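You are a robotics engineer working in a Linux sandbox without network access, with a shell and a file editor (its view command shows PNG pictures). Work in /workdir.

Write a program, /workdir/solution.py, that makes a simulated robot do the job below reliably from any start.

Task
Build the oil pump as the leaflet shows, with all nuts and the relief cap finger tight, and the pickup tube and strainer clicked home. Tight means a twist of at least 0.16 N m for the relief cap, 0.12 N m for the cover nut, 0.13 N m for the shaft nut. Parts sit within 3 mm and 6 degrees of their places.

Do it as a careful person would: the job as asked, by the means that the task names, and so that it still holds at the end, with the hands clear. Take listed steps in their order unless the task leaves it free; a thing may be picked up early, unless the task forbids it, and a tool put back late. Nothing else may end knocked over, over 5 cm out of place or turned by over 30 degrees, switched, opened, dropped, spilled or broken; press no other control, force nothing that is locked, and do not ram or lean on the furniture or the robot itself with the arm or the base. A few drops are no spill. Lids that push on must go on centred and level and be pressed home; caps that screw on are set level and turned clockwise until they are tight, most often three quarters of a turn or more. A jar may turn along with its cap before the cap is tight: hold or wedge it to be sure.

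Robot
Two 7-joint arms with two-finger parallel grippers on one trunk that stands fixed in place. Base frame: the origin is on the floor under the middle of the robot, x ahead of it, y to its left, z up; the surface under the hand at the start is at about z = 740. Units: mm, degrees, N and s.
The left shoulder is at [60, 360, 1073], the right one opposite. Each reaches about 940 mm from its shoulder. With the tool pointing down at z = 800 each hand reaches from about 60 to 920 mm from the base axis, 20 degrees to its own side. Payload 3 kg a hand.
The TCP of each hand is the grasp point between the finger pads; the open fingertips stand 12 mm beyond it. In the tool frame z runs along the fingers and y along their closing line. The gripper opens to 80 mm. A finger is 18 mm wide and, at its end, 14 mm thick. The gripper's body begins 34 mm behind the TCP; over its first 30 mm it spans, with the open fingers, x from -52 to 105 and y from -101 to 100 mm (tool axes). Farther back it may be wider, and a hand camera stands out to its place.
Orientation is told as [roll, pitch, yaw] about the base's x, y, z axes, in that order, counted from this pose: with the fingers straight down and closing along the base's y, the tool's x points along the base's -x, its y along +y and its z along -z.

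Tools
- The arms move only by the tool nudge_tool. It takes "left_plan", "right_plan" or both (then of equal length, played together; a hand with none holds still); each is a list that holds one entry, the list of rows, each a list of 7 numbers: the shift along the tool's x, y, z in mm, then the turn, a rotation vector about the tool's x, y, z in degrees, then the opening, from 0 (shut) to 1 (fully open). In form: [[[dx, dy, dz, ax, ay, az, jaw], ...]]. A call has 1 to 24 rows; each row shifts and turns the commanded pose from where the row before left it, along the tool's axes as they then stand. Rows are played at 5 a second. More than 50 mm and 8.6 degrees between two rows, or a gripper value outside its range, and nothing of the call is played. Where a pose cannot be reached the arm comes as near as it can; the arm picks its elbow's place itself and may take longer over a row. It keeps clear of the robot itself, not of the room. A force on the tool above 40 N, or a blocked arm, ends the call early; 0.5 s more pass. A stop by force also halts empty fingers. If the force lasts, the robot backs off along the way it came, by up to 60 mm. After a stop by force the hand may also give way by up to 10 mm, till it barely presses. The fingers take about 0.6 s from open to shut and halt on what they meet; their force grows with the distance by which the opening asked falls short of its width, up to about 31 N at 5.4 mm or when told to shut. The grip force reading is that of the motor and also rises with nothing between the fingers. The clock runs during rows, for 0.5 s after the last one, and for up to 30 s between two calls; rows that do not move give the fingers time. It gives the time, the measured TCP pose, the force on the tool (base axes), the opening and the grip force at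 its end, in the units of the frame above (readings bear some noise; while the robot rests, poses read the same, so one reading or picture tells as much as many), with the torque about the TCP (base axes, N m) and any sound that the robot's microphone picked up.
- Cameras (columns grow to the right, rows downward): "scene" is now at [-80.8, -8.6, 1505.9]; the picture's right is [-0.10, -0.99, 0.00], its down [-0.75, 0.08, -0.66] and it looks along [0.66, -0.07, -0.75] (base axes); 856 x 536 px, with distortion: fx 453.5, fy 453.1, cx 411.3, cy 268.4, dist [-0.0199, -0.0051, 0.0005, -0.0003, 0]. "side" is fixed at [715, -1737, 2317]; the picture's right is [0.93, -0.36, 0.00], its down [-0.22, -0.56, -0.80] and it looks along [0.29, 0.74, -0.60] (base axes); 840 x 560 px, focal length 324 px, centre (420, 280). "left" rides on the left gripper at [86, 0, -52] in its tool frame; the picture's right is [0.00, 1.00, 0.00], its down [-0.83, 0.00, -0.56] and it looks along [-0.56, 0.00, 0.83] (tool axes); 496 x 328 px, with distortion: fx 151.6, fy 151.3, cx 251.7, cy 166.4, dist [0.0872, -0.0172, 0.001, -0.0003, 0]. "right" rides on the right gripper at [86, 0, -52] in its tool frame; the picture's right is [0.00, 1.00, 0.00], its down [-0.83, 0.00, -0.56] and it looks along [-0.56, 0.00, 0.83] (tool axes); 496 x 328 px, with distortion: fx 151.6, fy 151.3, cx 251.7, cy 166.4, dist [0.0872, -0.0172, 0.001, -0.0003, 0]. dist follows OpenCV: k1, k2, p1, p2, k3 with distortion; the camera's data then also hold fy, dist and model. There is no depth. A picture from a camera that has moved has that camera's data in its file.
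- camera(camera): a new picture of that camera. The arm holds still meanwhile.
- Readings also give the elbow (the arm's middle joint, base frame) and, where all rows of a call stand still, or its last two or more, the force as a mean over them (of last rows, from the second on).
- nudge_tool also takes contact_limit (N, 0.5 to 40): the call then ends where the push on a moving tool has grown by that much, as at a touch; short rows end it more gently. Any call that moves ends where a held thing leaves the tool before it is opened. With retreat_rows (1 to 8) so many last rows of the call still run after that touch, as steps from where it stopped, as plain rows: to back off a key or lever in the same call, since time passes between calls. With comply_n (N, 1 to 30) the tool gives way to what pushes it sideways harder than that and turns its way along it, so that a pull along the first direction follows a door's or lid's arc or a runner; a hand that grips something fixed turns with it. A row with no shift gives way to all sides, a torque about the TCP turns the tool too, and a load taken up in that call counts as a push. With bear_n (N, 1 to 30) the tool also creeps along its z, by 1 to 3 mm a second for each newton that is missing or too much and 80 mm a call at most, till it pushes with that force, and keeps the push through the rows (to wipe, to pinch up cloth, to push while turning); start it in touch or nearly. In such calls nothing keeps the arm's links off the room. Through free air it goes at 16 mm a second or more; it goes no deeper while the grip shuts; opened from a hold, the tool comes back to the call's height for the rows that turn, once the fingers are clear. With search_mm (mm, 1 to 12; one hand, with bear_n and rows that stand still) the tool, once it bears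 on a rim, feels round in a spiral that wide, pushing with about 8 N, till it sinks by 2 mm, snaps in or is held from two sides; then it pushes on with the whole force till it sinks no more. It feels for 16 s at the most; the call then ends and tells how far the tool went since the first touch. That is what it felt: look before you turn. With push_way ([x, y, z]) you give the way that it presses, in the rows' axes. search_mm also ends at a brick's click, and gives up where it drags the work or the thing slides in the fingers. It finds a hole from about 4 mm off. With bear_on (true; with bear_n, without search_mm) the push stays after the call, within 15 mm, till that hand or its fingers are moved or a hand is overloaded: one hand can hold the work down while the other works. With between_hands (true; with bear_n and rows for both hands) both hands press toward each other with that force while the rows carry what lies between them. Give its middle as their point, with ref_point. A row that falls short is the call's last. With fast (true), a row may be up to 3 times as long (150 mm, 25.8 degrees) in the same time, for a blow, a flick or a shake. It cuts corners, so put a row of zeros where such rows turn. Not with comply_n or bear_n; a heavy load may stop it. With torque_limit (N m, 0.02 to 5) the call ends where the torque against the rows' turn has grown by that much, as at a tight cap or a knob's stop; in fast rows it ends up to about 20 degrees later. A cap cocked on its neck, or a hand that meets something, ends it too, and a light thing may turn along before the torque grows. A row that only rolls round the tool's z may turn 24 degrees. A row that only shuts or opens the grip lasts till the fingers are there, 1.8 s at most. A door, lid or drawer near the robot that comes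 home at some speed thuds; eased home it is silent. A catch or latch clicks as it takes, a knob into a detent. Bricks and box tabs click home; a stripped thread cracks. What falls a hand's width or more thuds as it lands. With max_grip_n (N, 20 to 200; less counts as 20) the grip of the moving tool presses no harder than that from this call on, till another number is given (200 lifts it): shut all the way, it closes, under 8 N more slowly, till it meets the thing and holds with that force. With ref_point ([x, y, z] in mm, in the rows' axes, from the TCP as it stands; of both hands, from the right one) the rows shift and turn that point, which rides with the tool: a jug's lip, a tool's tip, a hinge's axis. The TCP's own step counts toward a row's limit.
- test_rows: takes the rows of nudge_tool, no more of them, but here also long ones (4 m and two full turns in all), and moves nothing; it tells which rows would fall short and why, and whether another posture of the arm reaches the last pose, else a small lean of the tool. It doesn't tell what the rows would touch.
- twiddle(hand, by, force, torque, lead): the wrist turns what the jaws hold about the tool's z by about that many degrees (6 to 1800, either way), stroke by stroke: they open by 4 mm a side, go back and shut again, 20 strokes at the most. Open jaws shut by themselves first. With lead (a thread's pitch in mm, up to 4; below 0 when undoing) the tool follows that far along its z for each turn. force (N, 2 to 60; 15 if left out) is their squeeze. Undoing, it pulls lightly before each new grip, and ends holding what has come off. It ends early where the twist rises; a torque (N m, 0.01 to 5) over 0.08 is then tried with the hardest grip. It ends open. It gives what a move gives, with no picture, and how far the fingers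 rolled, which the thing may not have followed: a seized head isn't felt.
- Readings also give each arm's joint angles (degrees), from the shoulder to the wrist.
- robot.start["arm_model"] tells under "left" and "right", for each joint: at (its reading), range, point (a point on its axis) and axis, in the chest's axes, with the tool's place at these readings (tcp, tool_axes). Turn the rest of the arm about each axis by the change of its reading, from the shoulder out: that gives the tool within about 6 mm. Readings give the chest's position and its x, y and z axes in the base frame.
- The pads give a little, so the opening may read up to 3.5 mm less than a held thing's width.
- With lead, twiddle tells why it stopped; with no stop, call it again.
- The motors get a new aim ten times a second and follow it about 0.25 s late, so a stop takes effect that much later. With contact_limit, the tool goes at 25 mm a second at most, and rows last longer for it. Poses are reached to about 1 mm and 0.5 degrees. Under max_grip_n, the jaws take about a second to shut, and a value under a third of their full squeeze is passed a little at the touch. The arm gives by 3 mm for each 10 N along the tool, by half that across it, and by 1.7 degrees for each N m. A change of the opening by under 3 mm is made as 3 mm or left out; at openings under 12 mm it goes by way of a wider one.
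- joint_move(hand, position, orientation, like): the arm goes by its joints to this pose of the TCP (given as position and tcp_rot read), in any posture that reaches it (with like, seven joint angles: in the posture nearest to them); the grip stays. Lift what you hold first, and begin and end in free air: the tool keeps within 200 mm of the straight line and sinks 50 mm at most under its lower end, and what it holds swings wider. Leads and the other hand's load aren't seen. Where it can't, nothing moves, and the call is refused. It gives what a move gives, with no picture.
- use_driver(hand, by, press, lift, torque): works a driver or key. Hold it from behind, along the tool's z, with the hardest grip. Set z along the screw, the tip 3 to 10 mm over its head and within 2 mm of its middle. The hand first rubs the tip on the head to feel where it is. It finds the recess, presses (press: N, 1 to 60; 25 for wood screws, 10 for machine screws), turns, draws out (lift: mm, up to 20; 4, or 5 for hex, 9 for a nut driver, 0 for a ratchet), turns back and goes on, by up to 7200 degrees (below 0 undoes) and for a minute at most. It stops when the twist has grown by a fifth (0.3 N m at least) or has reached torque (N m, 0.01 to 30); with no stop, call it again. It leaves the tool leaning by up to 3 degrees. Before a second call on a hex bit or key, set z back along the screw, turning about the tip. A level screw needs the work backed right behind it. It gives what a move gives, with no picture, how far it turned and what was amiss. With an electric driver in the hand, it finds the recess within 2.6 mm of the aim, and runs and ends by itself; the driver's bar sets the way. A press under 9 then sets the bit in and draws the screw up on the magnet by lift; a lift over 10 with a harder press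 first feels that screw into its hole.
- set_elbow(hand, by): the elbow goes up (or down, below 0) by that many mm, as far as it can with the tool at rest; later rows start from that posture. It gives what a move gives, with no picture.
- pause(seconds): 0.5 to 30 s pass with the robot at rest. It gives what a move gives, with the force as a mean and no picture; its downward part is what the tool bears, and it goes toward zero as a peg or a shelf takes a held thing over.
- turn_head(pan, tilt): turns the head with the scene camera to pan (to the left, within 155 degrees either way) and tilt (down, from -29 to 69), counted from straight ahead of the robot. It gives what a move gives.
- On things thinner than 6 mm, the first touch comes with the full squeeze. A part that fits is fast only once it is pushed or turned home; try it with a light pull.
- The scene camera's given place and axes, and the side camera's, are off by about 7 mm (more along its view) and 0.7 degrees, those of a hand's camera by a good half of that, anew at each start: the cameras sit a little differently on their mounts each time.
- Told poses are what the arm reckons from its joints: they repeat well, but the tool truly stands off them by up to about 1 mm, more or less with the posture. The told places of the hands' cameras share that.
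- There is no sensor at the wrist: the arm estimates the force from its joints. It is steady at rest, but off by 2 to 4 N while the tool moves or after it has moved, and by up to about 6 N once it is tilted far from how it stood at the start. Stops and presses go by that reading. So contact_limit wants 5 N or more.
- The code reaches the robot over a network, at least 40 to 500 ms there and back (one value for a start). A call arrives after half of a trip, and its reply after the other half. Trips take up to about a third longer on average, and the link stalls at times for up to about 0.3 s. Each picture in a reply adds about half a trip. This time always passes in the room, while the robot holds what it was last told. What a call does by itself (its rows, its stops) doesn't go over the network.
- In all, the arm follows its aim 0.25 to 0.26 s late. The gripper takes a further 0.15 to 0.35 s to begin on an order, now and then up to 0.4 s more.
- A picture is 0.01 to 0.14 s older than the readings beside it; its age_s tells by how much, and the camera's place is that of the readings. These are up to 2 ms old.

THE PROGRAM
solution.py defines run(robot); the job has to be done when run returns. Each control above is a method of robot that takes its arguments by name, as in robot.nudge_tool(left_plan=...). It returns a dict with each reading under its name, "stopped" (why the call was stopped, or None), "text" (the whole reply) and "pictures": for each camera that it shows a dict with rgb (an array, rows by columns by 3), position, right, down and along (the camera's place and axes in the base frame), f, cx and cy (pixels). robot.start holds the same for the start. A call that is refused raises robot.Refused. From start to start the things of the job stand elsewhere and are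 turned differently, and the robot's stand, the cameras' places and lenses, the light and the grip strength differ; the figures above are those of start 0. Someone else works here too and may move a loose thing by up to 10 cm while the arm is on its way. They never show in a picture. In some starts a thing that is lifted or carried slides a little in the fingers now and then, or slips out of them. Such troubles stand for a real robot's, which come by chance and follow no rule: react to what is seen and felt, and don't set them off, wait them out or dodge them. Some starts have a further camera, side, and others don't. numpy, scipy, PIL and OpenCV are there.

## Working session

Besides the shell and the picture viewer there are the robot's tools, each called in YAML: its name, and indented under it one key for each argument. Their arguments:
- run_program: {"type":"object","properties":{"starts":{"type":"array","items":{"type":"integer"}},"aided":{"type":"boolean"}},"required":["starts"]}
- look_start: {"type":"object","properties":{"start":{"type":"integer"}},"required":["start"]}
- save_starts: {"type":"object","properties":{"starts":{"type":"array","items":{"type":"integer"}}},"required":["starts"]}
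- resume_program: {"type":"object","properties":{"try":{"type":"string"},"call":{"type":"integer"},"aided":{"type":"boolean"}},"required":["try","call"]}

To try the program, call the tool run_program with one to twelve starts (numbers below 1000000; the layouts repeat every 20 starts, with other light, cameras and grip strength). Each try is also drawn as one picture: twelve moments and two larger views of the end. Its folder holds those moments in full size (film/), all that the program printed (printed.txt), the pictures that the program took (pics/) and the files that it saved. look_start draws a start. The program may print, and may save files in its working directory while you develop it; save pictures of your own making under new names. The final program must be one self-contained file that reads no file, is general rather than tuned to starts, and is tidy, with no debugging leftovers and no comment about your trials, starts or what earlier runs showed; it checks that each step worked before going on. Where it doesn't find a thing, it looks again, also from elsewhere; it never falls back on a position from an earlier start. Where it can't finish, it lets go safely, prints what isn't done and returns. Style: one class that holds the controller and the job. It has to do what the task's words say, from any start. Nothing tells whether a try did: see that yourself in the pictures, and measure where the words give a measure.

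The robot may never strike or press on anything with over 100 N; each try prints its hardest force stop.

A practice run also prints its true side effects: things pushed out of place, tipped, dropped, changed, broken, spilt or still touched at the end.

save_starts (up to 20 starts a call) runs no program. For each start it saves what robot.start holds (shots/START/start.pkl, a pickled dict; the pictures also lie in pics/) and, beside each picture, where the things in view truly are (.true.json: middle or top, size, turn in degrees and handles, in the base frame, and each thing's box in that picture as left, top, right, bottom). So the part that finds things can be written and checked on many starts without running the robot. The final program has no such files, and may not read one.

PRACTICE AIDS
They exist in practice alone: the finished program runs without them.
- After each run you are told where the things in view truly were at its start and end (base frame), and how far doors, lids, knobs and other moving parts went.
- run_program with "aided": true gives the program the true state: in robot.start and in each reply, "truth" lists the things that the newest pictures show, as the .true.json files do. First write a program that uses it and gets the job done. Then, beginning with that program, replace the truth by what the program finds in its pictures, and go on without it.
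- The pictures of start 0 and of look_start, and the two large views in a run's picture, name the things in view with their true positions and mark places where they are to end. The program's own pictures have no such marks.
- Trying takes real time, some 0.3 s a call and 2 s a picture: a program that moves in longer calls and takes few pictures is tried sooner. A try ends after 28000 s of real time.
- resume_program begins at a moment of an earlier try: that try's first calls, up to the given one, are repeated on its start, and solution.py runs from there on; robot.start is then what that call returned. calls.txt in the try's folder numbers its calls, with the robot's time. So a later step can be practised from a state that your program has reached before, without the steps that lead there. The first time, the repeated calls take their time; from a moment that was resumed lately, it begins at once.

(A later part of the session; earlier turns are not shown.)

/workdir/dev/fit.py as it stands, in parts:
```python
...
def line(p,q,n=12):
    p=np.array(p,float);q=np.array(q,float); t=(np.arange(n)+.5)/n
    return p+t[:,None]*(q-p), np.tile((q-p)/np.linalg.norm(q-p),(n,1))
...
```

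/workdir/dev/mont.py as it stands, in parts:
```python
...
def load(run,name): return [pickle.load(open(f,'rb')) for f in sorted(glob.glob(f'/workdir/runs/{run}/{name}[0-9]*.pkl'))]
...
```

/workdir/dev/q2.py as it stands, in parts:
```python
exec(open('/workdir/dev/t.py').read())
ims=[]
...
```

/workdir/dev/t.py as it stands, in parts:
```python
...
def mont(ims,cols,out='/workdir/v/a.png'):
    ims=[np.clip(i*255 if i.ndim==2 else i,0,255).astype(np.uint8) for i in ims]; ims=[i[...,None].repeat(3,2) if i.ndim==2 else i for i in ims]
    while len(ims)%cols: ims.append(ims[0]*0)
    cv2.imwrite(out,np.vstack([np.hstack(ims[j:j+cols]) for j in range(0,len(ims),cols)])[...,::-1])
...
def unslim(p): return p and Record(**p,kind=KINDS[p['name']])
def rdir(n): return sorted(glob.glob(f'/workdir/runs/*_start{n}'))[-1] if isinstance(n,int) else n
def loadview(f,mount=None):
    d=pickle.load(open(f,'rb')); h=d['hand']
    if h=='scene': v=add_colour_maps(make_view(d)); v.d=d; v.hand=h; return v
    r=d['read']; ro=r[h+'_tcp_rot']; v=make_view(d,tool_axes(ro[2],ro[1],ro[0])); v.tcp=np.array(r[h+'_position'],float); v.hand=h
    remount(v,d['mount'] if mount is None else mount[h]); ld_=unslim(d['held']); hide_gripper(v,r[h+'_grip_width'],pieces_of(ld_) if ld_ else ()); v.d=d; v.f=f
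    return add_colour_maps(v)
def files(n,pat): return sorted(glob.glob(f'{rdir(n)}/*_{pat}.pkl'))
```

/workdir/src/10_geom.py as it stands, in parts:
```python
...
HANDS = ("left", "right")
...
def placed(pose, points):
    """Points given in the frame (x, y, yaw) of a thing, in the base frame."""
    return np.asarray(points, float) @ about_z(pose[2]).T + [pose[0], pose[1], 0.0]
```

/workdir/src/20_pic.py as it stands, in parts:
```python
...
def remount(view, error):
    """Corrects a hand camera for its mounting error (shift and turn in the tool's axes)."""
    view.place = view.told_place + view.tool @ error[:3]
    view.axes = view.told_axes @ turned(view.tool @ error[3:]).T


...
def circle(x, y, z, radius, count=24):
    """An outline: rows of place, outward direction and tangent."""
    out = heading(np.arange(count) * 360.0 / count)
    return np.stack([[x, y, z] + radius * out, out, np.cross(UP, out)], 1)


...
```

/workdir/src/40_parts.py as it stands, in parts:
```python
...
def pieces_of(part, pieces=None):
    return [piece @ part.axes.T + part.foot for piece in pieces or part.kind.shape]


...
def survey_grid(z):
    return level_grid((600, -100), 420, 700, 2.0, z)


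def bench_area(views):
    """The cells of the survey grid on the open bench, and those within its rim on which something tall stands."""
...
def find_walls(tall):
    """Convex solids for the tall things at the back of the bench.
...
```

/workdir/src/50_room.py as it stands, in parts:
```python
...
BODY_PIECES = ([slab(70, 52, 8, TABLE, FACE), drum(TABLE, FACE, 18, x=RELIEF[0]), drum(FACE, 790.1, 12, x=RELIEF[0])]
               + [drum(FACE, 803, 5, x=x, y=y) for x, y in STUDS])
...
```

run_program:
  starts: [40,41,42,45,46,47,49,50,51,59]
  aided: true

```text
start 40: the program ran to its end; ended at 354 s after 174 calls; force stops 0; side effects: none; picture: runs/023_start40/film.png
truly, at the start (base frame, mm): oil pump body middle [644.0, -20.0, 772.0], turned -3.0 degrees; dowel middle [624.0, 322.0, 765.0], turned -90.0 degrees; dowel middle [624.0, 272.0, 765.0], turned -90.0 degrees; long-shaft gear middle [680.0, 83.0, 790.0], turned 29.0 degrees; short-shaft gear middle [807.0, 189.0, 773.0], turned 51.0 degrees; relief plunger middle [594.0, 75.0, 753.0], turned -53.0 degrees; relief spring middle [533.0, 302.0, 758.0], turned 26.0 degrees; pump cover middle [629.0, -358.0, 752.0], turned 2.0 degrees; flanged bush middle [534.0, 242.0, 752.0], turned -78.0 degrees; flanged bush middle [495.0, 15.0, 752.0], turned 108.0 degrees; drive gear middle [705.0, -209.0, 750.0], turned -137.0 degrees; relief cap middle [545.0, 399.0, 755.0], turned -17.0 degrees; cover nut middle [500.0, -319.0, 745.0], turned 27.0 degrees; cover nut middle [427.0, -238.0, 745.0], turned 17.0 degrees; cover nut middle [579.0, -154.0, 745.0], turned 108.0 degrees; cover nut middle [730.0, -409.0, 745.0], turned -167.0 degrees
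truly, at the end (base frame, mm): oil pump body middle [644.0, -20.0, 772.0], turned -3.0 degrees; dowel middle [624.0, 322.0, 765.0], turned -90.0 degrees; dowel middle [624.0, 272.0, 765.0], turned -90.0 degrees; long-shaft gear middle [680.0, 83.0, 790.0], turned 29.0 degrees; short-shaft gear middle [807.0, 189.0, 773.0], turned 51.0 degrees; relief plunger middle [594.0, 75.0, 753.0], turned -53.0 degrees; relief spring middle [533.0, 302.0, 758.0], turned 26.0 degrees; pump cover middle [629.0, -358.0, 752.0], turned 2.0 degrees; flanged bush middle [534.0, 242.0, 752.0], turned -78.0 degrees; flanged bush middle [495.0, 15.0, 752.0], turned 108.0 degrees; drive gear middle [705.0, -209.0, 750.0], turned -137.0 degrees; relief cap middle [545.0, 399.0, 755.0], turned -17.0 degrees; cover nut middle [500.0, -319.0, 745.0], turned 27.0 degrees; cover nut middle [427.0, -238.0, 745.0], turned 17.0 degrees; cover nut middle [579.0, -154.0, 745.0], turned 108.0 degrees; cover nut middle [730.0, -409.0, 745.0], turned -167.0 degrees
survey done 182.4 45.164542387999994 [620.2 -17.7  -2.7] [('tube', 77.1, 0.61), ('long gear', 0, 0.48)] 19
end 353.7 48.585251273999994

start 41: the program ran to its end; ended at 309 s after 154 calls; force stops 0; side effects: none; picture: runs/023_start41/film.png
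truly, at the start (base frame, mm): oil pump body middle [600.0, -132.0, 772.0], turned 2.0 degrees; dowel middle [530.0, 210.0, 765.0], turned -97.0 degrees; dowel middle [524.0, 161.0, 765.0], turned -97.0 degrees; long-shaft gear middle [668.0, 272.0, 790.0], turned -14.0 degrees; short-shaft gear middle [672.0, 62.0, 759.0], turned 82.0 degrees; relief plunger middle [700.0, 145.0, 753.0], turned -111.0 degrees; relief spring middle [497.0, -11.0, 758.0], turned 120.0 degrees; pump cover middle [645.0, -407.0, 752.0], turned -175.0 degrees; flanged bush middle [426.0, 211.0, 752.0], turned 115.0 degrees; flanged bush middle [748.0, -119.0, 752.0], turned 40.0 degrees; drive gear middle [427.0, -111.0, 750.0], turned -23.0 degrees; relief cap middle [427.0, 71.0, 755.0], turned -34.0 degrees; cover nut middle [553.0, -253.0, 745.0], turned -34.0 degrees; cover nut middle [524.0, -333.0, 745.0], turned 11.0 degrees; cover nut middle [411.0, -205.0, 745.0], turned -146.0 degrees; cover nut middle [517.0, -380.0, 745.0], turned -75.0 degrees
truly, at the end (base frame, mm): oil pump body middle [600.0, -132.0, 772.0], turned 2.0 degrees; dowel middle [530.0, 210.0, 765.0], turned -97.0 degrees; dowel middle [524.0, 161.0, 765.0], turned -97.0 degrees; long-shaft gear middle [668.0, 272.0, 790.0], turned -14.0 degrees; short-shaft gear middle [672.0, 62.0, 759.0], turned 82.0 degrees; relief plunger middle [700.0, 145.0, 753.0], turned -111.0 degrees; relief spring middle [497.0, -11.0, 758.0], turned 120.0 degrees; pump cover middle [645.0, -407.0, 752.0], turned -175.0 degrees; flanged bush middle [426.0, 211.0, 752.0], turned 115.0 degrees; flanged bush middle [748.0, -119.0, 752.0], turned 40.0 degrees; drive gear middle [427.0, -111.0, 750.0], turned -23.0 degrees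; relief cap middle [427.0, 71.0, 755.0], turned -34.0 degrees; cover nut middle [553.0, -253.0, 745.0], turned -34.0 degrees; cover nut middle [524.0, -333.0, 745.0], turned 11.0 degrees; cover nut middle [411.0, -205.0, 745.0], turned -146.0 degrees; cover nut middle [517.0, -380.0, 745.0], turned -75.0 degrees
survey done 141.8 17.261777709 [ 577.7 -133.     2.3] [('tube', 77.1, 0.65), ('short gear', 113, 0.65), ('dowel', 0, 0.35), ('dowel', 0, 0.35)] 18
end 307.8 20.746372408

start 42: the program crashed; ended at 74 s after 49 calls; force stops 0; side effects: none; picture: runs/023_start42/film.png
truly, at the start (base frame, mm): oil pump body middle [578.0, -57.0, 772.0], turned -92.0 degrees; dowel middle [480.0, 239.0, 765.0], turned -83.0 degrees; dowel middle [486.0, 189.0, 765.0], turned -83.0 degrees; long-shaft gear middle [370.0, 129.0, 790.0], turned 1.0 degrees; short-shaft gear middle [397.0, 205.0, 773.0], turned -147.0 degrees; relief plunger middle [341.0, 304.0, 753.0], turned 160.0 degrees; relief spring middle [310.0, 157.0, 758.0], turned -25.0 degrees; pump cover middle [594.0, -380.0, 752.0], turned 36.0 degrees; flanged bush middle [700.0, 288.0, 752.0], turned 92.0 degrees; flanged bush middle [636.0, 160.0, 752.0], turned -61.0 degrees; drive gear middle [503.0, -591.0, 750.0], turned 141.0 degrees; relief cap middle [289.0, 265.0, 755.0], turned 61.0 degrees; cover nut middle [433.0, -44.0, 745.0], turned 18.0 degrees; cover nut middle [340.0, -390.0, 745.0], turned -176.0 degrees; cover nut middle [316.0, -293.0, 745.0], turned 31.0 degrees; cover nut middle [285.0, -528.0, 745.0], turned -94.0 degrees
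truly, at the end (base frame, mm): oil pump body middle [578.0, -57.0, 772.0], turned -92.0 degrees; dowel middle [480.0, 239.0, 765.0], turned -83.0 degrees; dowel middle [486.0, 189.0, 765.0], turned -83.0 degrees; long-shaft gear middle [370.0, 129.0, 790.0], turned 1.0 degrees; short-shaft gear middle [397.0, 205.0, 773.0], turned -147.0 degrees; relief plunger middle [341.0, 304.0, 753.0], turned 160.0 degrees; relief spring middle [310.0, 157.0, 758.0], turned -25.0 degrees; pump cover middle [594.0, -380.0, 752.0], turned 36.0 degrees; flanged bush middle [700.0, 288.0, 752.0], turned 92.0 degrees; flanged bush middle [636.0, 160.0, 752.0], turned -61.0 degrees; drive gear middle [503.0, -591.0, 750.0], turned 141.0 degrees; relief cap middle [289.0, 265.0, 755.0], turned 61.0 degrees; cover nut middle [433.0, -44.0, 745.0], turned 18.0 degrees; cover nut middle [340.0, -390.0, 745.0], turned -176.0 degrees; cover nut middle [316.0, -293.0, 745.0], turned 31.0 degrees; cover nut middle [285.0, -528.0, 745.0], turned -94.0 degrees
Traceback (most recent call last):
  File "solution.py", line 937, in run
    spy.tag='survey'; j.first_survey()
                      ~~~~~~~~~~~~~~^^
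  File "solution.py", line 907, in first_survey
    views += self.scan(HANDS[::-1], (605, 760))
             ~~~~~~~~~^^^^^^^^^^^^^^^^^^^^^^^^^
  File "solution.py", line 872, in scan
    views.append(self.look_at(hand, np.array([x, y, TABLE]), 240, -90 * SIDE[hand] * (x > 700)))
                 ~~~~~~~~~~~~^^^^^^^^^^^^^^^^^^^^^^^^^^^^^^^^^^^^^^^^^^^^^^^^^^^^^^^^^^^^^^^^^^
  File "solution.py", line 862, in look_at
    self.travel(hand, pose, opening)
    ~~~~~~~~~~~^^^^^^^^^^^^^^^^^^^^^
  File "solution.py", line 825, in travel
    self.cross(hand, goal, opening)
    ~~~~~~~~~~^^^^^^^^^^^^^^^^^^^^^
  File "solution.py", line 828, in cross
    way = self.route(hand, self.pose(hand), goal, self.outline(hand, opening), self.obstacles(hand))
  File "solution.py", line 820, in route
    raise Mishap("no clear way for the arm")
<run_path>.Mishap: no clear way for the arm

start 45: the program ran to its end; ended at 246 s after 155 calls; force stops 0; side effects: none; picture: runs/023_start45/film.png
truly, at the start (base frame, mm): oil pump body middle [545.0, 28.0, 772.0], turned -170.0 degrees; dowel middle [631.0, 338.0, 765.0], turned -91.0 degrees; dowel middle [631.0, 288.0, 765.0], turned -91.0 degrees; long-shaft gear middle [494.0, 308.0, 790.0], turned 22.0 degrees; short-shaft gear middle [450.0, 189.0, 773.0], turned 57.0 degrees; relief plunger middle [697.0, 46.0, 753.0], turned 96.0 degrees; relief spring middle [412.0, -13.0, 758.0], turned -26.0 degrees; pump cover middle [737.0, -255.0, 752.0], turned -114.0 degrees; flanged bush middle [556.0, 145.0, 752.0], turned 86.0 degrees; flanged bush middle [536.0, 404.0, 752.0], turned 100.0 degrees; drive gear middle [728.0, -93.0, 750.0], turned 169.0 degrees; relief cap middle [513.0, -172.0, 755.0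], turned -85.0 degrees; cover nut middle [589.0, -106.0, 745.0], turned 38.0 degrees; cover nut middle [541.0, -404.0, 745.0], turned -151.0 degrees; cover nut middle [612.0, -351.0, 745.0], turned 67.0 degrees; cover nut middle [470.0, -76.0, 745.0], turned -34.0 degrees
truly, at the end (base frame, mm): oil pump body middle [545.0, 28.0, 772.0], turned -170.0 degrees; dowel middle [631.0, 338.0, 765.0], turned -91.0 degrees; dowel middle [631.0, 288.0, 765.0], turned -91.0 degrees; long-shaft gear middle [494.0, 308.0, 790.0], turned 22.0 degrees; short-shaft gear middle [450.0, 189.0, 773.0], turned 57.0 degrees; relief plunger middle [697.0, 46.0, 753.0], turned 96.0 degrees; relief spring middle [412.0, -13.0, 758.0], turned -26.0 degrees; pump cover middle [737.0, -255.0, 752.0], turned -114.0 degrees; flanged bush middle [556.0, 145.0, 752.0], turned 86.0 degrees; flanged bush middle [536.0, 404.0, 752.0], turned 100.0 degrees; drive gear middle [728.0, -93.0, 750.0], turned 169.0 degrees; relief cap middle [513.0, -172.0, 755.0], turned -85.0 degrees; cover nut middle [589.0, -106.0, 745.0], turned 38.0 degrees; cover nut middle [541.0, -404.0, 745.0], turned -151.0 degrees; cover nut middle [612.0, -351.0, 745.0], turned 67.0 degrees; cover nut middle [470.0, -76.0, 745.0], turned -34.0 degrees
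survey done 105.9 20.341065185999998 [566.6  31.7 190.4] [('tube', 77.1, 0.58)] 19
end 245.4 24.779144806999998

start 46: the program ran to its end; ended at 260 s after 145 calls; force stops 0; side effects: none; picture: runs/023_start46/film.png
truly, at the start (base frame, mm): oil pump body middle [614.0, -53.0, 772.0], turned -89.0 degrees; dowel middle [630.0, 322.0, 765.0], turned -96.0 degrees; dowel middle [624.0, 272.0, 765.0], turned -96.0 degrees; long-shaft gear middle [518.0, 166.0, 790.0], turned 126.0 degrees; short-shaft gear middle [738.0, -55.0, 773.0], turned -16.0 degrees; relief plunger middle [758.0, 133.0, 753.0], turned -24.0 degrees; relief spring middle [507.0, -126.0, 758.0], turned -81.0 degrees; pump cover middle [673.0, -298.0, 752.0], turned -178.0 degrees; flanged bush middle [467.0, 244.0, 752.0], turned 125.0 degrees; flanged bush middle [549.0, 78.0, 752.0], turned -138.0 degrees; drive gear middle [758.0, -163.0, 750.0], turned -63.0 degrees; relief cap middle [857.0, 294.0, 755.0], turned 128.0 degrees; cover nut middle [469.0, 28.0, 745.0], turned -40.0 degrees; cover nut middle [443.0, -22.0, 745.0], turned -133.0 degrees; cover nut middle [645.0, -469.0, 745.0], turned -164.0 degrees; cover nut middle [464.0, -182.0, 745.0], turned 132.0 degrees
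truly, at the end (base frame, mm): oil pump body middle [614.0, -53.0, 772.0], turned -89.0 degrees; dowel middle [630.0, 322.0, 765.0], turned -96.0 degrees; dowel middle [624.0, 272.0, 765.0], turned -96.0 degrees; long-shaft gear middle [518.0, 166.0, 790.0], turned 126.0 degrees; short-shaft gear middle [738.0, -55.0, 773.0], turned -16.0 degrees; relief plunger middle [758.0, 133.0, 753.0], turned -24.0 degrees; relief spring middle [507.0, -126.0, 758.0], turned -81.0 degrees; pump cover middle [673.0, -298.0, 752.0], turned -178.0 degrees; flanged bush middle [467.0, 244.0, 752.0], turned 125.0 degrees; flanged bush middle [549.0, 78.0, 752.0], turned -138.0 degrees; drive gear middle [758.0, -163.0, 750.0], turned -63.0 degrees; relief cap middle [857.0, 294.0, 755.0], turned 128.0 degrees; cover nut middle [469.0, 28.0, 745.0], turned -40.0 degrees; cover nut middle [443.0, -22.0, 745.0], turned -133.0 degrees; cover nut middle [645.0, -469.0, 745.0], turned -164.0 degrees; cover nut middle [464.0, -182.0, 745.0], turned 132.0 degrees
survey done 109.3 21.867757489000002 [612.8 -30.8 271.3] [('tube', 77.1, 0.65)] 19
no grip tube [783.73070709  40.33131152 758.92289877]
no grip relief cap [855.69170965 294.28302798 755.5       ]
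no grip shaft nut [520.18271431 -75.46852158 745.5       ]
end 259.6 25.546391066

start 47: the program ran to its end; ended at 293 s after 155 calls; force stops 0; side effects: none; picture: runs/023_start47/film.png
truly, at the start (base frame, mm): oil pump body middle [492.0, -110.0, 772.0], turned -90.0 degrees; dowel middle [589.0, 225.0, 765.0], turned -82.0 degrees; dowel middle [596.0, 176.0, 765.0], turned -82.0 degrees; long-shaft gear middle [439.0, 102.0, 790.0], turned -157.0 degrees; short-shaft gear middle [336.0, -38.0, 773.0], turned -5.0 degrees; relief plunger middle [598.0, -224.0, 753.0], turned 159.0 degrees; relief spring middle [600.0, -296.0, 758.0], turned -106.0 degrees; pump cover middle [417.0, -332.0, 752.0], turned -78.0 degrees; flanged bush middle [365.0, 19.0, 752.0], turned 108.0 degrees; flanged bush middle [483.0, 25.0, 752.0], turned 149.0 degrees; drive gear middle [634.0, -114.0, 750.0], turned 161.0 degrees; relief cap middle [377.0, -126.0, 755.0], turned -142.0 degrees; cover nut middle [542.0, -306.0, 745.0], turned -144.0 degrees; cover nut middle [384.0, -190.0, 745.0], turned 83.0 degrees; cover nut middle [530.0, -601.0, 745.0], turned -110.0 degrees; cover nut middle [533.0, -438.0, 745.0], turned 103.0 degrees
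truly, at the end (base frame, mm): oil pump body middle [492.0, -110.0, 772.0], turned -90.0 degrees; dowel middle [589.0, 225.0, 765.0], turned -82.0 degrees; dowel middle [596.0, 176.0, 765.0], turned -82.0 degrees; long-shaft gear middle [439.0, 102.0, 790.0], turned -157.0 degrees; short-shaft gear middle [336.0, -38.0, 773.0], turned -5.0 degrees; relief plunger middle [598.0, -224.0, 753.0], turned 159.0 degrees; relief spring middle [600.0, -296.0, 758.0], turned -106.0 degrees; pump cover middle [425.0, -426.0, 752.0], turned -79.0 degrees; flanged bush middle [365.0, 19.0, 752.0], turned 108.0 degrees; flanged bush middle [483.0, 25.0, 752.0], turned 149.0 degrees; drive gear middle [634.0, -114.0, 750.0], turned 161.0 degrees; relief cap middle [377.0, -126.0, 755.0], turned -142.0 degrees; cover nut middle [542.0, -306.0, 745.0], turned -144.0 degrees; cover nut middle [384.0, -190.0, 745.0], turned 83.0 degrees; cover nut middle [530.0, -601.0, 745.0], turned -110.0 degrees; cover nut middle [533.0, -438.0, 745.0], turned 103.0 degrees
survey done 124.2 36.589104282 [490.6 -86.7 270.4] [('tube', 77.1, 0.47)] 19
MISHAP tube the right arm did not arrive: None [505. 142. 771.  -5.   0.   0.]
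end 293.3 40.266851955

start 49: the program ran to its end; ended at 291 s after 148 calls; force stops 0; side effects: none; picture: runs/023_start49/film.png
truly, at the start (base frame, mm): oil pump body middle [487.0, -118.0, 772.0], turned -154.0 degrees; dowel middle [522.0, 366.0, 765.0], turned -88.0 degrees; dowel middle [524.0, 316.0, 765.0], turned -88.0 degrees; long-shaft gear middle [727.0, 264.0, 790.0], turned -87.0 degrees; short-shaft gear middle [677.0, 3.0, 773.0], turned 57.0 degrees; relief plunger middle [853.0, 304.0, 753.0], turned 55.0 degrees; relief spring middle [507.0, 102.0, 758.0], turned -82.0 degrees; pump cover middle [674.0, -305.0, 752.0], turned 87.0 degrees; flanged bush middle [419.0, 246.0, 752.0], turned -46.0 degrees; flanged bush middle [557.0, 16.0, 752.0], turned 169.0 degrees; drive gear middle [436.0, 63.0, 750.0], turned -118.0 degrees; relief cap middle [742.0, 129.0, 755.0], turned 132.0 degrees; cover nut middle [748.0, -111.0, 745.0], turned 60.0 degrees; cover nut middle [410.0, -358.0, 745.0], turned 60.0 degrees; cover nut middle [510.0, -279.0, 745.0], turned -145.0 degrees; cover nut middle [643.0, -149.0, 745.0], turned -180.0 degrees
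truly, at the end (base frame, mm): oil pump body middle [487.0, -118.0, 772.0], turned -154.0 degrees; dowel middle [522.0, 366.0, 765.0], turned -88.0 degrees; dowel middle [524.0, 316.0, 765.0], turned -88.0 degrees; long-shaft gear middle [727.0, 264.0, 790.0], turned -87.0 degrees; short-shaft gear middle [677.0, 3.0, 773.0], turned 57.0 degrees; relief plunger middle [853.0, 304.0, 753.0], turned 55.0 degrees; relief spring middle [507.0, 102.0, 758.0], turned -82.0 degrees; pump cover middle [674.0, -305.0, 752.0], turned 87.0 degrees; flanged bush middle [419.0, 246.0, 752.0], turned -46.0 degrees; flanged bush middle [557.0, 16.0, 752.0], turned 169.0 degrees; drive gear middle [436.0, 63.0, 750.0], turned -118.0 degrees; relief cap middle [742.0, 129.0, 755.0], turned 132.0 degrees; cover nut middle [748.0, -111.0, 745.0], turned 60.0 degrees; cover nut middle [410.0, -358.0, 745.0], turned 60.0 degrees; cover nut middle [510.0, -279.0, 745.0], turned -145.0 degrees; cover nut middle [643.0, -149.0, 745.0], turned -180.0 degrees
survey done 132.4 23.498957178 [ 507.3 -108.2  205.5] [('rack', 0, 0.36), ('tube', 77.1, 0.69)] 19
no grip plunger [853.36188879 302.35294118 753.        ]
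end 289.9 26.921389354000002

start 50: the program ran to its end; ended at 277 s after 150 calls; force stops 0; side effects: none; picture: runs/023_start50/film.png
truly, at the start (base frame, mm): oil pump body middle [707.0, -81.0, 772.0], turned -128.0 degrees; dowel middle [609.0, 240.0, 765.0], turned -98.0 degrees; dowel middle [603.0, 190.0, 765.0], turned -98.0 degrees; long-shaft gear middle [468.0, 266.0, 790.0], turned -98.0 degrees; short-shaft gear middle [551.0, -53.0, 773.0], turned -85.0 degrees; relief plunger middle [777.0, 224.0, 753.0], turned -3.0 degrees; relief spring middle [461.0, -1.0, 758.0], turned 0.0 degrees; pump cover middle [634.0, -494.0, 752.0], turned 5.0 degrees; flanged bush middle [496.0, -46.0, 752.0], turned -82.0 degrees; flanged bush middle [455.0, 209.0, 752.0], turned -53.0 degrees; drive gear middle [649.0, -361.0, 750.0], turned 160.0 degrees; relief cap middle [477.0, -116.0, 755.0], turned 52.0 degrees; cover nut middle [562.0, -401.0, 745.0], turned 179.0 degrees; cover nut middle [451.0, -256.0, 745.0], turned 99.0 degrees; cover nut middle [520.0, -176.0, 745.0], turned -141.0 degrees; cover nut middle [683.0, -257.0, 745.0], turned 26.0 degrees
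truly, at the end (base frame, mm): oil pump body middle [707.0, -81.0, 772.0], turned -128.0 degrees; dowel middle [609.0, 240.0, 765.0], turned -98.0 degrees; dowel middle [603.0, 190.0, 765.0], turned -98.0 degrees; long-shaft gear middle [468.0, 266.0, 790.0], turned -98.0 degrees; short-shaft gear middle [551.0, -53.0, 773.0], turned -85.0 degrees; relief plunger middle [777.0, 224.0, 753.0], turned -3.0 degrees; relief spring middle [461.0, -1.0, 758.0], turned 0.0 degrees; pump cover middle [634.0, -494.0, 752.0], turned 5.0 degrees; flanged bush middle [496.0, -46.0, 752.0], turned -82.0 degrees; flanged bush middle [455.0, 209.0, 752.0], turned -53.0 degrees; drive gear middle [649.0, -361.0, 750.0], turned 160.0 degrees; relief cap middle [477.0, -116.0, 755.0], turned 52.0 degrees; cover nut middle [562.0, -401.0, 745.0], turned 179.0 degrees; cover nut middle [451.0, -256.0, 745.0], turned 99.0 degrees; cover nut middle [520.0, -176.0, 745.0], turned -141.0 degrees; cover nut middle [683.0, -257.0, 745.0], turned 26.0 degrees
survey done 122.1 23.640991146 [720.6 -62.5 232.3] [('tube', 77.1, 0.62)] 19
no grip tube [881.99825417 162.81222012 758.92289877]
end 276.8 26.750052938

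start 51: the program ran to its end; ended at 290 s after 150 calls; force stops 0; side effects: none; picture: runs/023_start51/film.png
truly, at the start (base frame, mm): oil pump body middle [685.0, -114.0, 772.0], turned -78.0 degrees; dowel middle [581.0, 221.0, 765.0], turned -95.0 degrees; dowel middle [576.0, 171.0, 765.0], turned -95.0 degrees; long-shaft gear middle [437.0, 215.0, 790.0], turned -98.0 degrees; short-shaft gear middle [567.0, -114.0, 773.0], turned 112.0 degrees; relief plunger middle [505.0, 228.0, 753.0], turned 97.0 degrees; relief spring middle [768.0, 150.0, 758.0], turned 97.0 degrees; pump cover middle [704.0, -494.0, 752.0], turned 42.0 degrees; flanged bush middle [459.0, -41.0, 752.0], turned 21.0 degrees; flanged bush middle [409.0, -89.0, 752.0], turned 7.0 degrees; drive gear middle [567.0, -309.0, 750.0], turned -160.0 degrees; relief cap middle [438.0, 95.0, 755.0], turned 0.0 degrees; cover nut middle [478.0, -127.0, 745.0], turned 153.0 degrees; cover nut middle [742.0, -286.0, 745.0], turned -120.0 degrees; cover nut middle [687.0, -258.0, 745.0], turned -88.0 degrees; cover nut middle [642.0, -245.0, 745.0], turned -84.0 degrees
truly, at the end (base frame, mm): oil pump body middle [685.0, -114.0, 772.0], turned -78.0 degrees; dowel middle [576.0, 171.0, 765.0], turned -95.0 degrees; long-shaft gear middle [437.0, 215.0, 790.0], turned -98.0 degrees; short-shaft gear middle [567.0, -114.0, 773.0], turned 112.0 degrees; relief plunger middle [505.0, 228.0, 753.0], turned 97.0 degrees; relief spring middle [768.0, 150.0, 758.0], turned 97.0 degrees; pump cover middle [704.0, -494.0, 752.0], turned 42.0 degrees; flanged bush middle [459.0, -41.0, 752.0], turned 21.0 degrees; flanged bush middle [409.0, -89.0, 752.0], turned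 7.0 degrees; drive gear middle [567.0, -309.0, 750.0], turned -160.0 degrees; relief cap middle [438.0, 95.0, 755.0], turned 0.0 degrees; cover nut middle [478.0, -127.0, 745.0], turned 153.0 degrees; cover nut middle [742.0, -286.0, 745.0], turned -120.0 degrees; cover nut middle [687.0, -258.0, 745.0], turned -88.0 degrees; cover nut middle [642.0, -245.0, 745.0], turned -84.0 degrees; shaft nut middle [509.0, -207.0, 745.0], turned -33.0 degrees
survey done 127.8 36.974082272 [679.5 -91.7 281.7] [('short gear', 0, 0.47), ('tube', 77.1, 0.46)] 19
no grip cover nut [ 741.13754882 -286.0429549   745.5       ]
no grip spring [766.58605455 149.29400258 758.        ]
end 290.3 40.141703547999995

start 59: the program crashed; ended at 74 s after 48 calls; force stops 0; side effects: none; picture: runs/023_start59/film.png
truly, at the start (base frame, mm): oil pump body middle [701.0, -82.0, 772.0], turned 98.0 degrees; dowel middle [681.0, 243.0, 765.0], turned -88.0 degrees; dowel middle [682.0, 193.0, 765.0], turned -88.0 degrees; long-shaft gear middle [553.0, 4.0, 790.0], turned 50.0 degrees; short-shaft gear middle [821.0, 88.0, 773.0], turned -104.0 degrees; relief plunger middle [618.0, 70.0, 753.0], turned -130.0 degrees; relief spring middle [604.0, -78.0, 758.0], turned 169.0 degrees; pump cover middle [800.0, -417.0, 752.0], turned -64.0 degrees; flanged bush middle [843.0, 336.0, 752.0], turned 17.0 degrees; flanged bush middle [597.0, 207.0, 752.0], turned 18.0 degrees; drive gear middle [562.0, -251.0, 750.0], turned 2.0 degrees; relief cap middle [831.0, 234.0, 755.0], turned 68.0 degrees; cover nut middle [560.0, -89.0, 745.0], turned 159.0 degrees; cover nut middle [821.0, -144.0, 745.0], turned 101.0 degrees; cover nut middle [547.0, -516.0, 745.0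], turned -129.0 degrees; cover nut middle [665.0, -332.0, 745.0], turned -11.0 degrees
truly, at the end (base frame, mm): oil pump body middle [701.0, -82.0, 772.0], turned 98.0 degrees; dowel middle [682.0, 193.0, 765.0], turned -88.0 degrees; long-shaft gear middle [553.0, 4.0, 790.0], turned 50.0 degrees; short-shaft gear middle [821.0, 88.0, 773.0], turned -104.0 degrees; relief plunger middle [618.0, 70.0, 753.0], turned -130.0 degrees; relief spring middle [604.0, -78.0, 758.0], turned 169.0 degrees; pump cover middle [800.0, -417.0, 752.0], turned -64.0 degrees; flanged bush middle [843.0, 336.0, 752.0], turned 17.0 degrees; drive gear middle [562.0, -251.0, 750.0], turned 2.0 degrees; relief cap middle [831.0, 234.0, 755.0], turned 68.0 degrees; cover nut middle [560.0, -89.0, 745.0], turned 159.0 degrees; cover nut middle [821.0, -144.0, 745.0], turned 101.0 degrees; cover nut middle [547.0, -516.0, 745.0], turned -129.0 degrees; cover nut middle [665.0, -332.0, 745.0], turned -11.0 degrees; shaft nut middle [668.0, -275.0, 745.0], turned -106.0 degrees; pickup tube middle [562.0, -150.0, 759.0], turned 174.0 degrees
Traceback (most recent call last):
  File "solution.py", line 937, in run
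    spy.tag='survey'; j.first_survey()
                      ~~~~~~~~~~~~~~^^
  File "solution.py", line 907, in first_survey
    views += self.scan(HANDS[::-1], (605, 760))
             ~~~~~~~~~^^^^^^^^^^^^^^^^^^^^^^^^^
  File "solution.py", line 872, in scan
    views.append(self.look_at(hand, np.array([x, y, TABLE]), 240, -90 * SIDE[hand] * (x > 700)))
                 ~~~~~~~~~~~~^^^^^^^^^^^^^^^^^^^^^^^^^^^^^^^^^^^^^^^^^^^^^^^^^^^^^^^^^^^^^^^^^^
  File "solution.py", line 862, in look_at
    self.travel(hand, pose, opening)
    ~~~~~~~~~~~^^^^^^^^^^^^^^^^^^^^^
  File "solution.py", line 824, in travel
    self.park(HANDS[hand == "left"])
    ~~~~~~~~~^^^^^^^^^^^^^^^^^^^^^^^
  File "solution.py", line 838, in park
    self.cross(hand, rest)
    ~~~~~~~~~~^^^^^^^^^^^^
  File "solution.py", line 831, in cross
    raise Mishap(f"the {hand} arm did not arrive: {stopped}")
<run_path>.Mishap: the left arm did not arrive: None
```

```bash
cd /workdir; tail -5 runs/023_start59/log.txt | cut -c1-420; tail -3 runs/023_start42/log.txt | cut -c1-300;  grep -B3 -A2 "\['" runs/023_start47/log.txt | cut -c1-420 | head -20
cat > dev/q3.py <<'E'
exec(open('/workdir/dev/t.py').read())
ims=[]
def px(p): return np.stack([(550-p[...,1])*.6,(1000-p[...,0])*.6],-1)
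for n in map(int,sys.argv[1:]):
    vs=[loadview(f) for f in files(n,'survey')]; vs=[v for v in vs if v.hand!='scene']
    d=loadview(sorted(glob.glob(rdir(n)+'/0*.pkl'))[-1]).d; M={h:[v.d['mount'] for v in vs if v.hand==h][-1] for h in HANDS}
    for v in vs: remount(v,M[v.hand])
    vs=[v for v in vs if v.place[2]>975 or v.place[2]>960 and len(vs)<22]
    bench,tall=bench_area(vs); W=find_walls(tall)
    g=survey_grid(740); im=np.full((480,760,3),255,np.uint8)
    for m,c in((bench,(200,255,200)),(tall,(200,200,255))):
        q=px(g[m]).astype(int); q=q[(q>=0).all(1)&(q[:,0]<759)&(q[:,1]<479)]
        for a in(0,1):
            for b in(0,1): im[q[:,1]+a,q[:,0]+b]=c
    for col,L in(((0,0,0),[pc for p in d['loose'] for pc in pieces_of(unslim(p))]),((0,140,0),[placed(d['body'],p) for p in BODY_PIECES]),((200,100,0),W)):
        for pc in L: cv2.polylines(im,[cv2.convexHull(px(pc).astype(np.int32))],True,col,1)
    for v in vs: cv2.circle(im,tuple(px(v.place).astype(int)),3,(255,0,0),-1); cv2.line(im,tuple(px(v.place).astype(int)),tuple(px(v.tcp).astype(int)),(255,0,0))
    cv2.putText(im,str(n),(5,15),0,.5,(0,0,0)); ims.append(im)
mont(ims,2)
E
python dev/q3.py 42 46 49 51
```

```text
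#44 camera left survey
#45 t67.3 nudge1 l [684.7, -143.1, 858.0] [0.0, -0.2, -129.9] F[0.3, -0.5, -1.2] M0.0 w79.9 j7 -91.1   ["left joints allow a turn about the tool's z of: [120.0, -220.0]"]
#46 camera left survey
#47 t73.3 nudge24 l [295.6, 364.4, 960.4] [0.2, -0.1, -35.8] F[-0.1, -0.5, -0.6] M-0.02 w79.9 j7 -87.2   ['left hand out of reach, approached as far as the arm can: row 18 (row 18: joint 2, 4 at its end (1 is at the shoulder); short by 45.0 mm and 7.0 degrees)', "left joints allow a turn about the tool's z of: [120.0, -200.0]"]
#48 t74.3 nudge2 l [351.8, 322.7, 959.8] [-0.1, 0.2, -35.7] F[-0.5, -0.4, -0.5] M0.03 w79.9 j7 -78.6   ["left joints allow a turn about the tool's z of: [230.0, -200.0]"]
#47 t71.4 nudge16 l [337.8, 559.3, 1000.8] [-0.2, 0.0, 0.0] F[-0.7, -2.5, -0.4] M0.06 w80.0 j7 -32.5   ["left joints allow a turn about the tool's z of: [220.0, -200.0]"]
#48 t74.3 nudge8 r [646.5, -695.4, 928.3] [0.0, -0.1, -60.1] F[-1.6, -1.0, -0.1] M-0.05 w80.0 j7 21.9   ["right joints allow a turn about the tool's z of: [110.0, -260.0]"]
#49 camera right survey
#152 camera right nadir17_short-gear
#153 t288.7 nudge2 r [332.2, -38.1, 832.4] [-0.2, -0.2, 129.9] F[0.9, -0.5, 0.1] M-0.04 w36.4 j7 -34.3   ["right joints allow a turn about the tool's z of: [170.0, -180.0]"]
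#154 camera right hover17_short-gear
#155 t293.3 nudge19 r [533.5, 86.0, 871.4] [0.0, -0.1, 30.7] F[0.2, 1.0, 2.1] M-0.05 w76.5 j7 51.4   ['right hand out of reach, approached as far as the arm can: row 14 (row 14: joint 1 at its end (1 is at the shoulder); short by 10.0 mm and 4.0 degrees)', "right joints allow a turn about the tool's z of: [60.0, -260.0]"]
```

View /workdir/v/a.png

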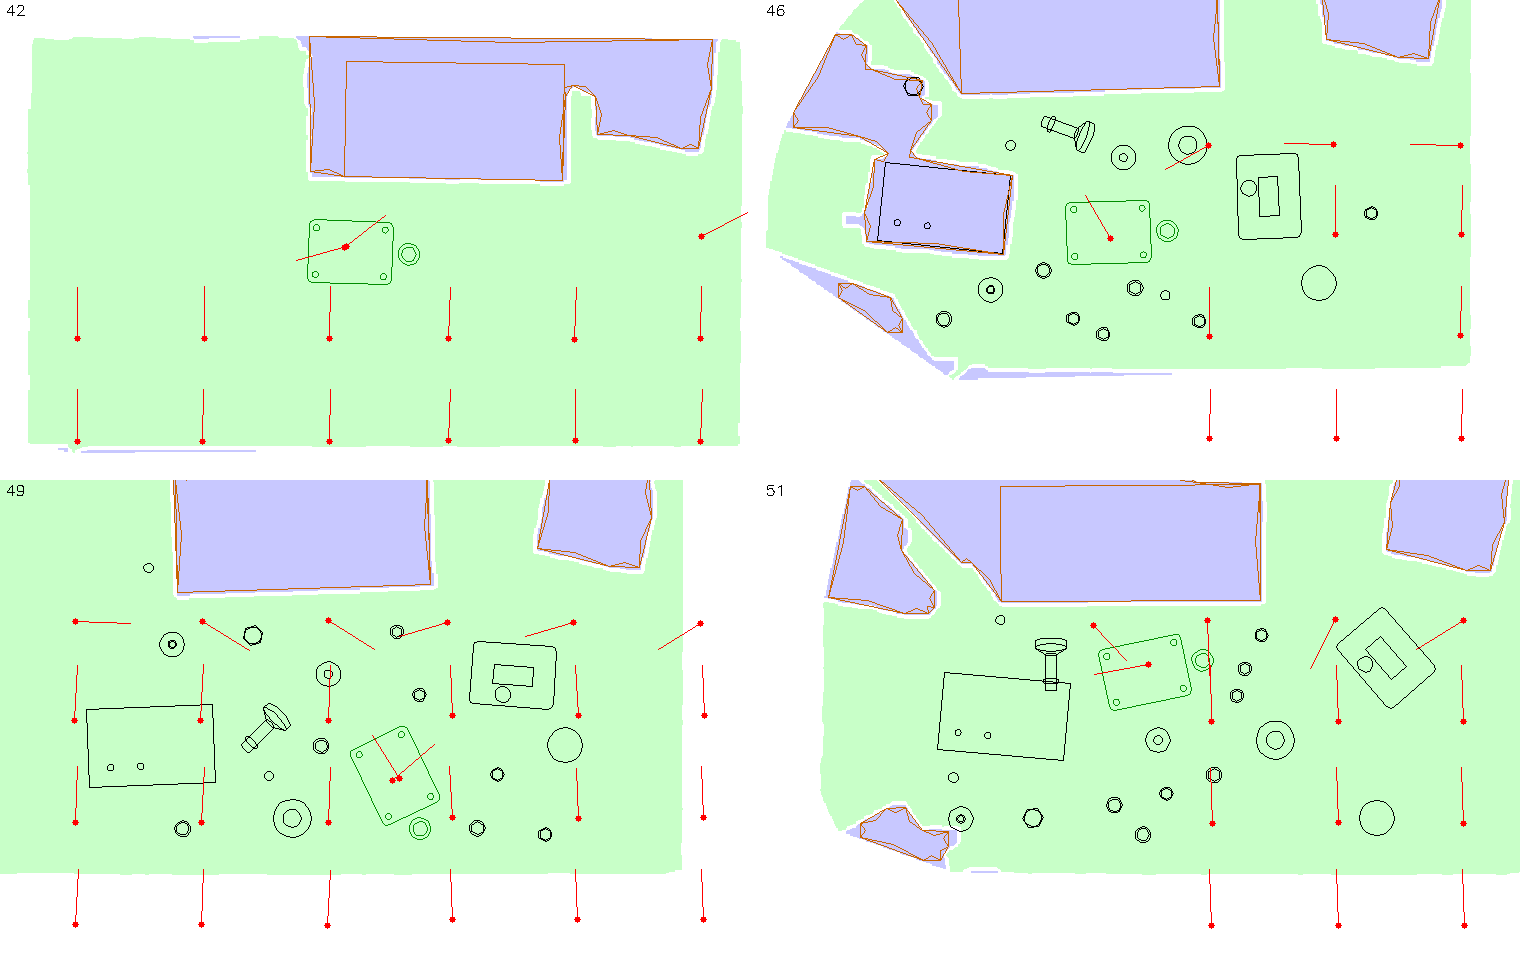

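```bash
cd /workdir && python - <<'E'
import pickle,glob,numpy as np
for n,h in((47,'right'),(59,'left')):
    for f in sorted(glob.glob(f'runs/023_start{n}/0*.pkl')):
        d=pickle.load(open(f,'rb')); r=d['read']
        if d['hand']==h and 'hover' not in f: print(f[17:33],np.round(r[h+'_position']).astype(int),int(r[h+'_tcp_rot'][2]),np.round(r[h+'_joint angles']).astype(int),np.round(r[h+'_elbow']).astype(int))
E
grep -h "out of reach" runs/023*/log.txt | cut -c1-330
```

```text
0016_survey.pkl [ 351 -620  929] 0 [-21 -14 -22 157  -8  36 -36] [  50 -389 1398]
0018_survey.pkl [ 522 -620  928] 0 [-13   9 -16 131   3  41 -32] [ 180 -412 1372]
0020_survey.pkl [ 520 -410  928] 0 [  0  -1  -6 144  -1  37  -6] [ 135 -369 1391]
0022_survey.pkl [ 351 -410  928] 0 [ -5 -32  -6 174  -6  38  -6] [ -38 -361 1384]
0024_survey.pkl [ 351 -200  929] 0 [ 28 -24   1 167   1  37  28] [  15 -383 1396]
0026_survey.pkl [ 521 -201  928] 0 [ 23   3  -4 139   0  39  19] [ 152 -327 1385]
0030_survey.pkl [570 -33 928] 32 [ 32  20   0 114   0  46   0] [ 216 -261 1342]
0032_survey.pkl [495 -82 858] 32 [ 32  15   1 134   0  30   0] [ 198 -273 1356]
0034_survey.pkl [477 -27 857] 112 [ 25  18  13 131  -8  32 -68] [ 211 -269 1348]
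0036_survey.pkl [ 536 -119  858] -47 [ 43  18 -16 131  10  32  67] [ 203 -257 1348]
0049_survey.pkl [ 690 -620  928] 0 [-14  32 -10  95   7  54 -26] [ 287 -430 1297]
0051_survey.pkl [ 700 -560  988] 135 [ -26   26   10   95   -5   59 -149] [ 257 -440 1321]
0053_survey.pkl [ 737 -327 1003] 105 [-12  27  18  92  -9  62 -97] [ 275 -381 1318]
0056_survey.pkl [ 666 -470  928] -45 [-21  22  11 112  -5  47  38] [ 245 -414 1337]
0058_survey.pkl [ 691 -200  928] 0 [ -6  29  23 103 -14  51  23] [ 281 -352 1313]
0060_survey.pkl [ 699 -139  928] 134 [-18  40  44  95 -32  58 -97] [ 314 -380 1278]
0078_nadir0_cove [ 408 -289  841] 103 [ 24  -1 -12 164  -1  17 -91] [ 134 -347 1391]
0082_nadir2_stra [ 764 -434  790] -9 [ 17  55 -29  85  32  49 -13] [ 358 -309 1197]
0086_nadir3_spri [ 622 -228  798] 70 [ 28  32 -14 120  16  30 -68] [ 276 -267 1300]
0096_nadir5_cove [ 603 -437  778] 0 [ 14  33 -20 125  24  26 -25] [ 296 -328 1296]
0100_nadir6_cove [ 576 -243  777] 59 [ 22  29  -8 130  10  22 -54] [ 272 -286 1310]
0104_nadir7_shaf [ 408 -575  779] -60 [  9  22 -31 149  46  16  -5] [ 250 -374 1339]
0115_nadir9_cove [ 599 -600  776] 0 [-15  36  -9 116  10  29 -31] [ 300 -436 1281]
0119_nadir10_plu [ 603 -151  788] 85 [  9  34  12 119 -13  30 -55] [ 296 -307 1292]
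0123_nadir11_dri [ 693 -126  800] -9 [26 43 -7 97  8 41 25] [ 312 -245 1246]
0127_nadir12_bus [546  54 791] 25 [ 39  39   2 106  -2  35  17] [ 263 -192 1266]
0137_nadir14_rel [336 -70 802] 124 [  94   17  -39  153   38   18 -105] [ 102 -202 1356]
0141_nadir15_bus [319  71 791] 129 [ 97  30 -33 133  37  26 -97] [  79 -140 1314]
0152_nadir17_sho [292  12 838] 129 [ 156  -43 -106  143  -66   46  -27] [ 303 -380 1290]
0003_survey.pkl [351 420 928] 0 [  0 -32 -15 173 -12  39  -4] [ -40  381 1383]
0005_survey.pkl [522 420 927] 0 [  8   0 -15 143   0  37  -7] [ 139  371 1390]
0007_survey.pkl [521 209 927] 0 [ 20   2  -1 139   0  38  18] [ 151  330 1385]
0009_survey.pkl [351 212 928] 0 [ 26 -25   2 168   1  36  26] [   8  382 1395]
0011_survey.pkl [350   0 928] 0 [ 34  -1  17 144   0  37  51] [ 107  299 1390]
0013_survey.pkl [522   0 928] 0 [ 27  17  11 119  -4  45  40] [ 204  268 1351]
0040_survey.pkl [ 657 -155  930] -139 [ 40  57   1  51  -1  72 -98] [ 296  160 1177]
0042_survey.pkl [717 -97 859] -35 [ 40  68 -12  42  11  70  -4] [ 319  166 1118]
0044_survey.pkl [ 680 -140  857] -135 [ 39  66   0  46   0  69 -96] [ 311  158 1129]
0046_survey.pkl [ 685 -143  858] -129 [ 39  68   0  41   0  71 -91] [ 313  157 1112]
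#155 t293.3 nudge19 r [533.5, 86.0, 871.4] [0.0, -0.1, 30.7] F[0.2, 1.0, 2.1] M-0.05 w76.5 j7 51.4   ['right hand out of reach, approached as far as the arm can: row 14 (row 14: joint 1 at its end (1 is at the shoulder); short by 10.0 mm and 4.0 degrees)', "right joints allow a turn about the tool's z of: [60.0, -260.0]"]
#47 t73.3 nudge24 l [295.6, 364.4, 960.4] [0.2, -0.1, -35.8] F[-0.1, -0.5, -0.6] M-0.02 w79.9 j7 -87.2   ['left hand out of reach, approached as far as the arm can: row 18 (row 18: joint 2, 4 at its end (1 is at the shoulder); short by 45.0 mm and 7.0 degrees)', "left joints allow a turn about the tool's z of: [120.0, -200.0]"]
```

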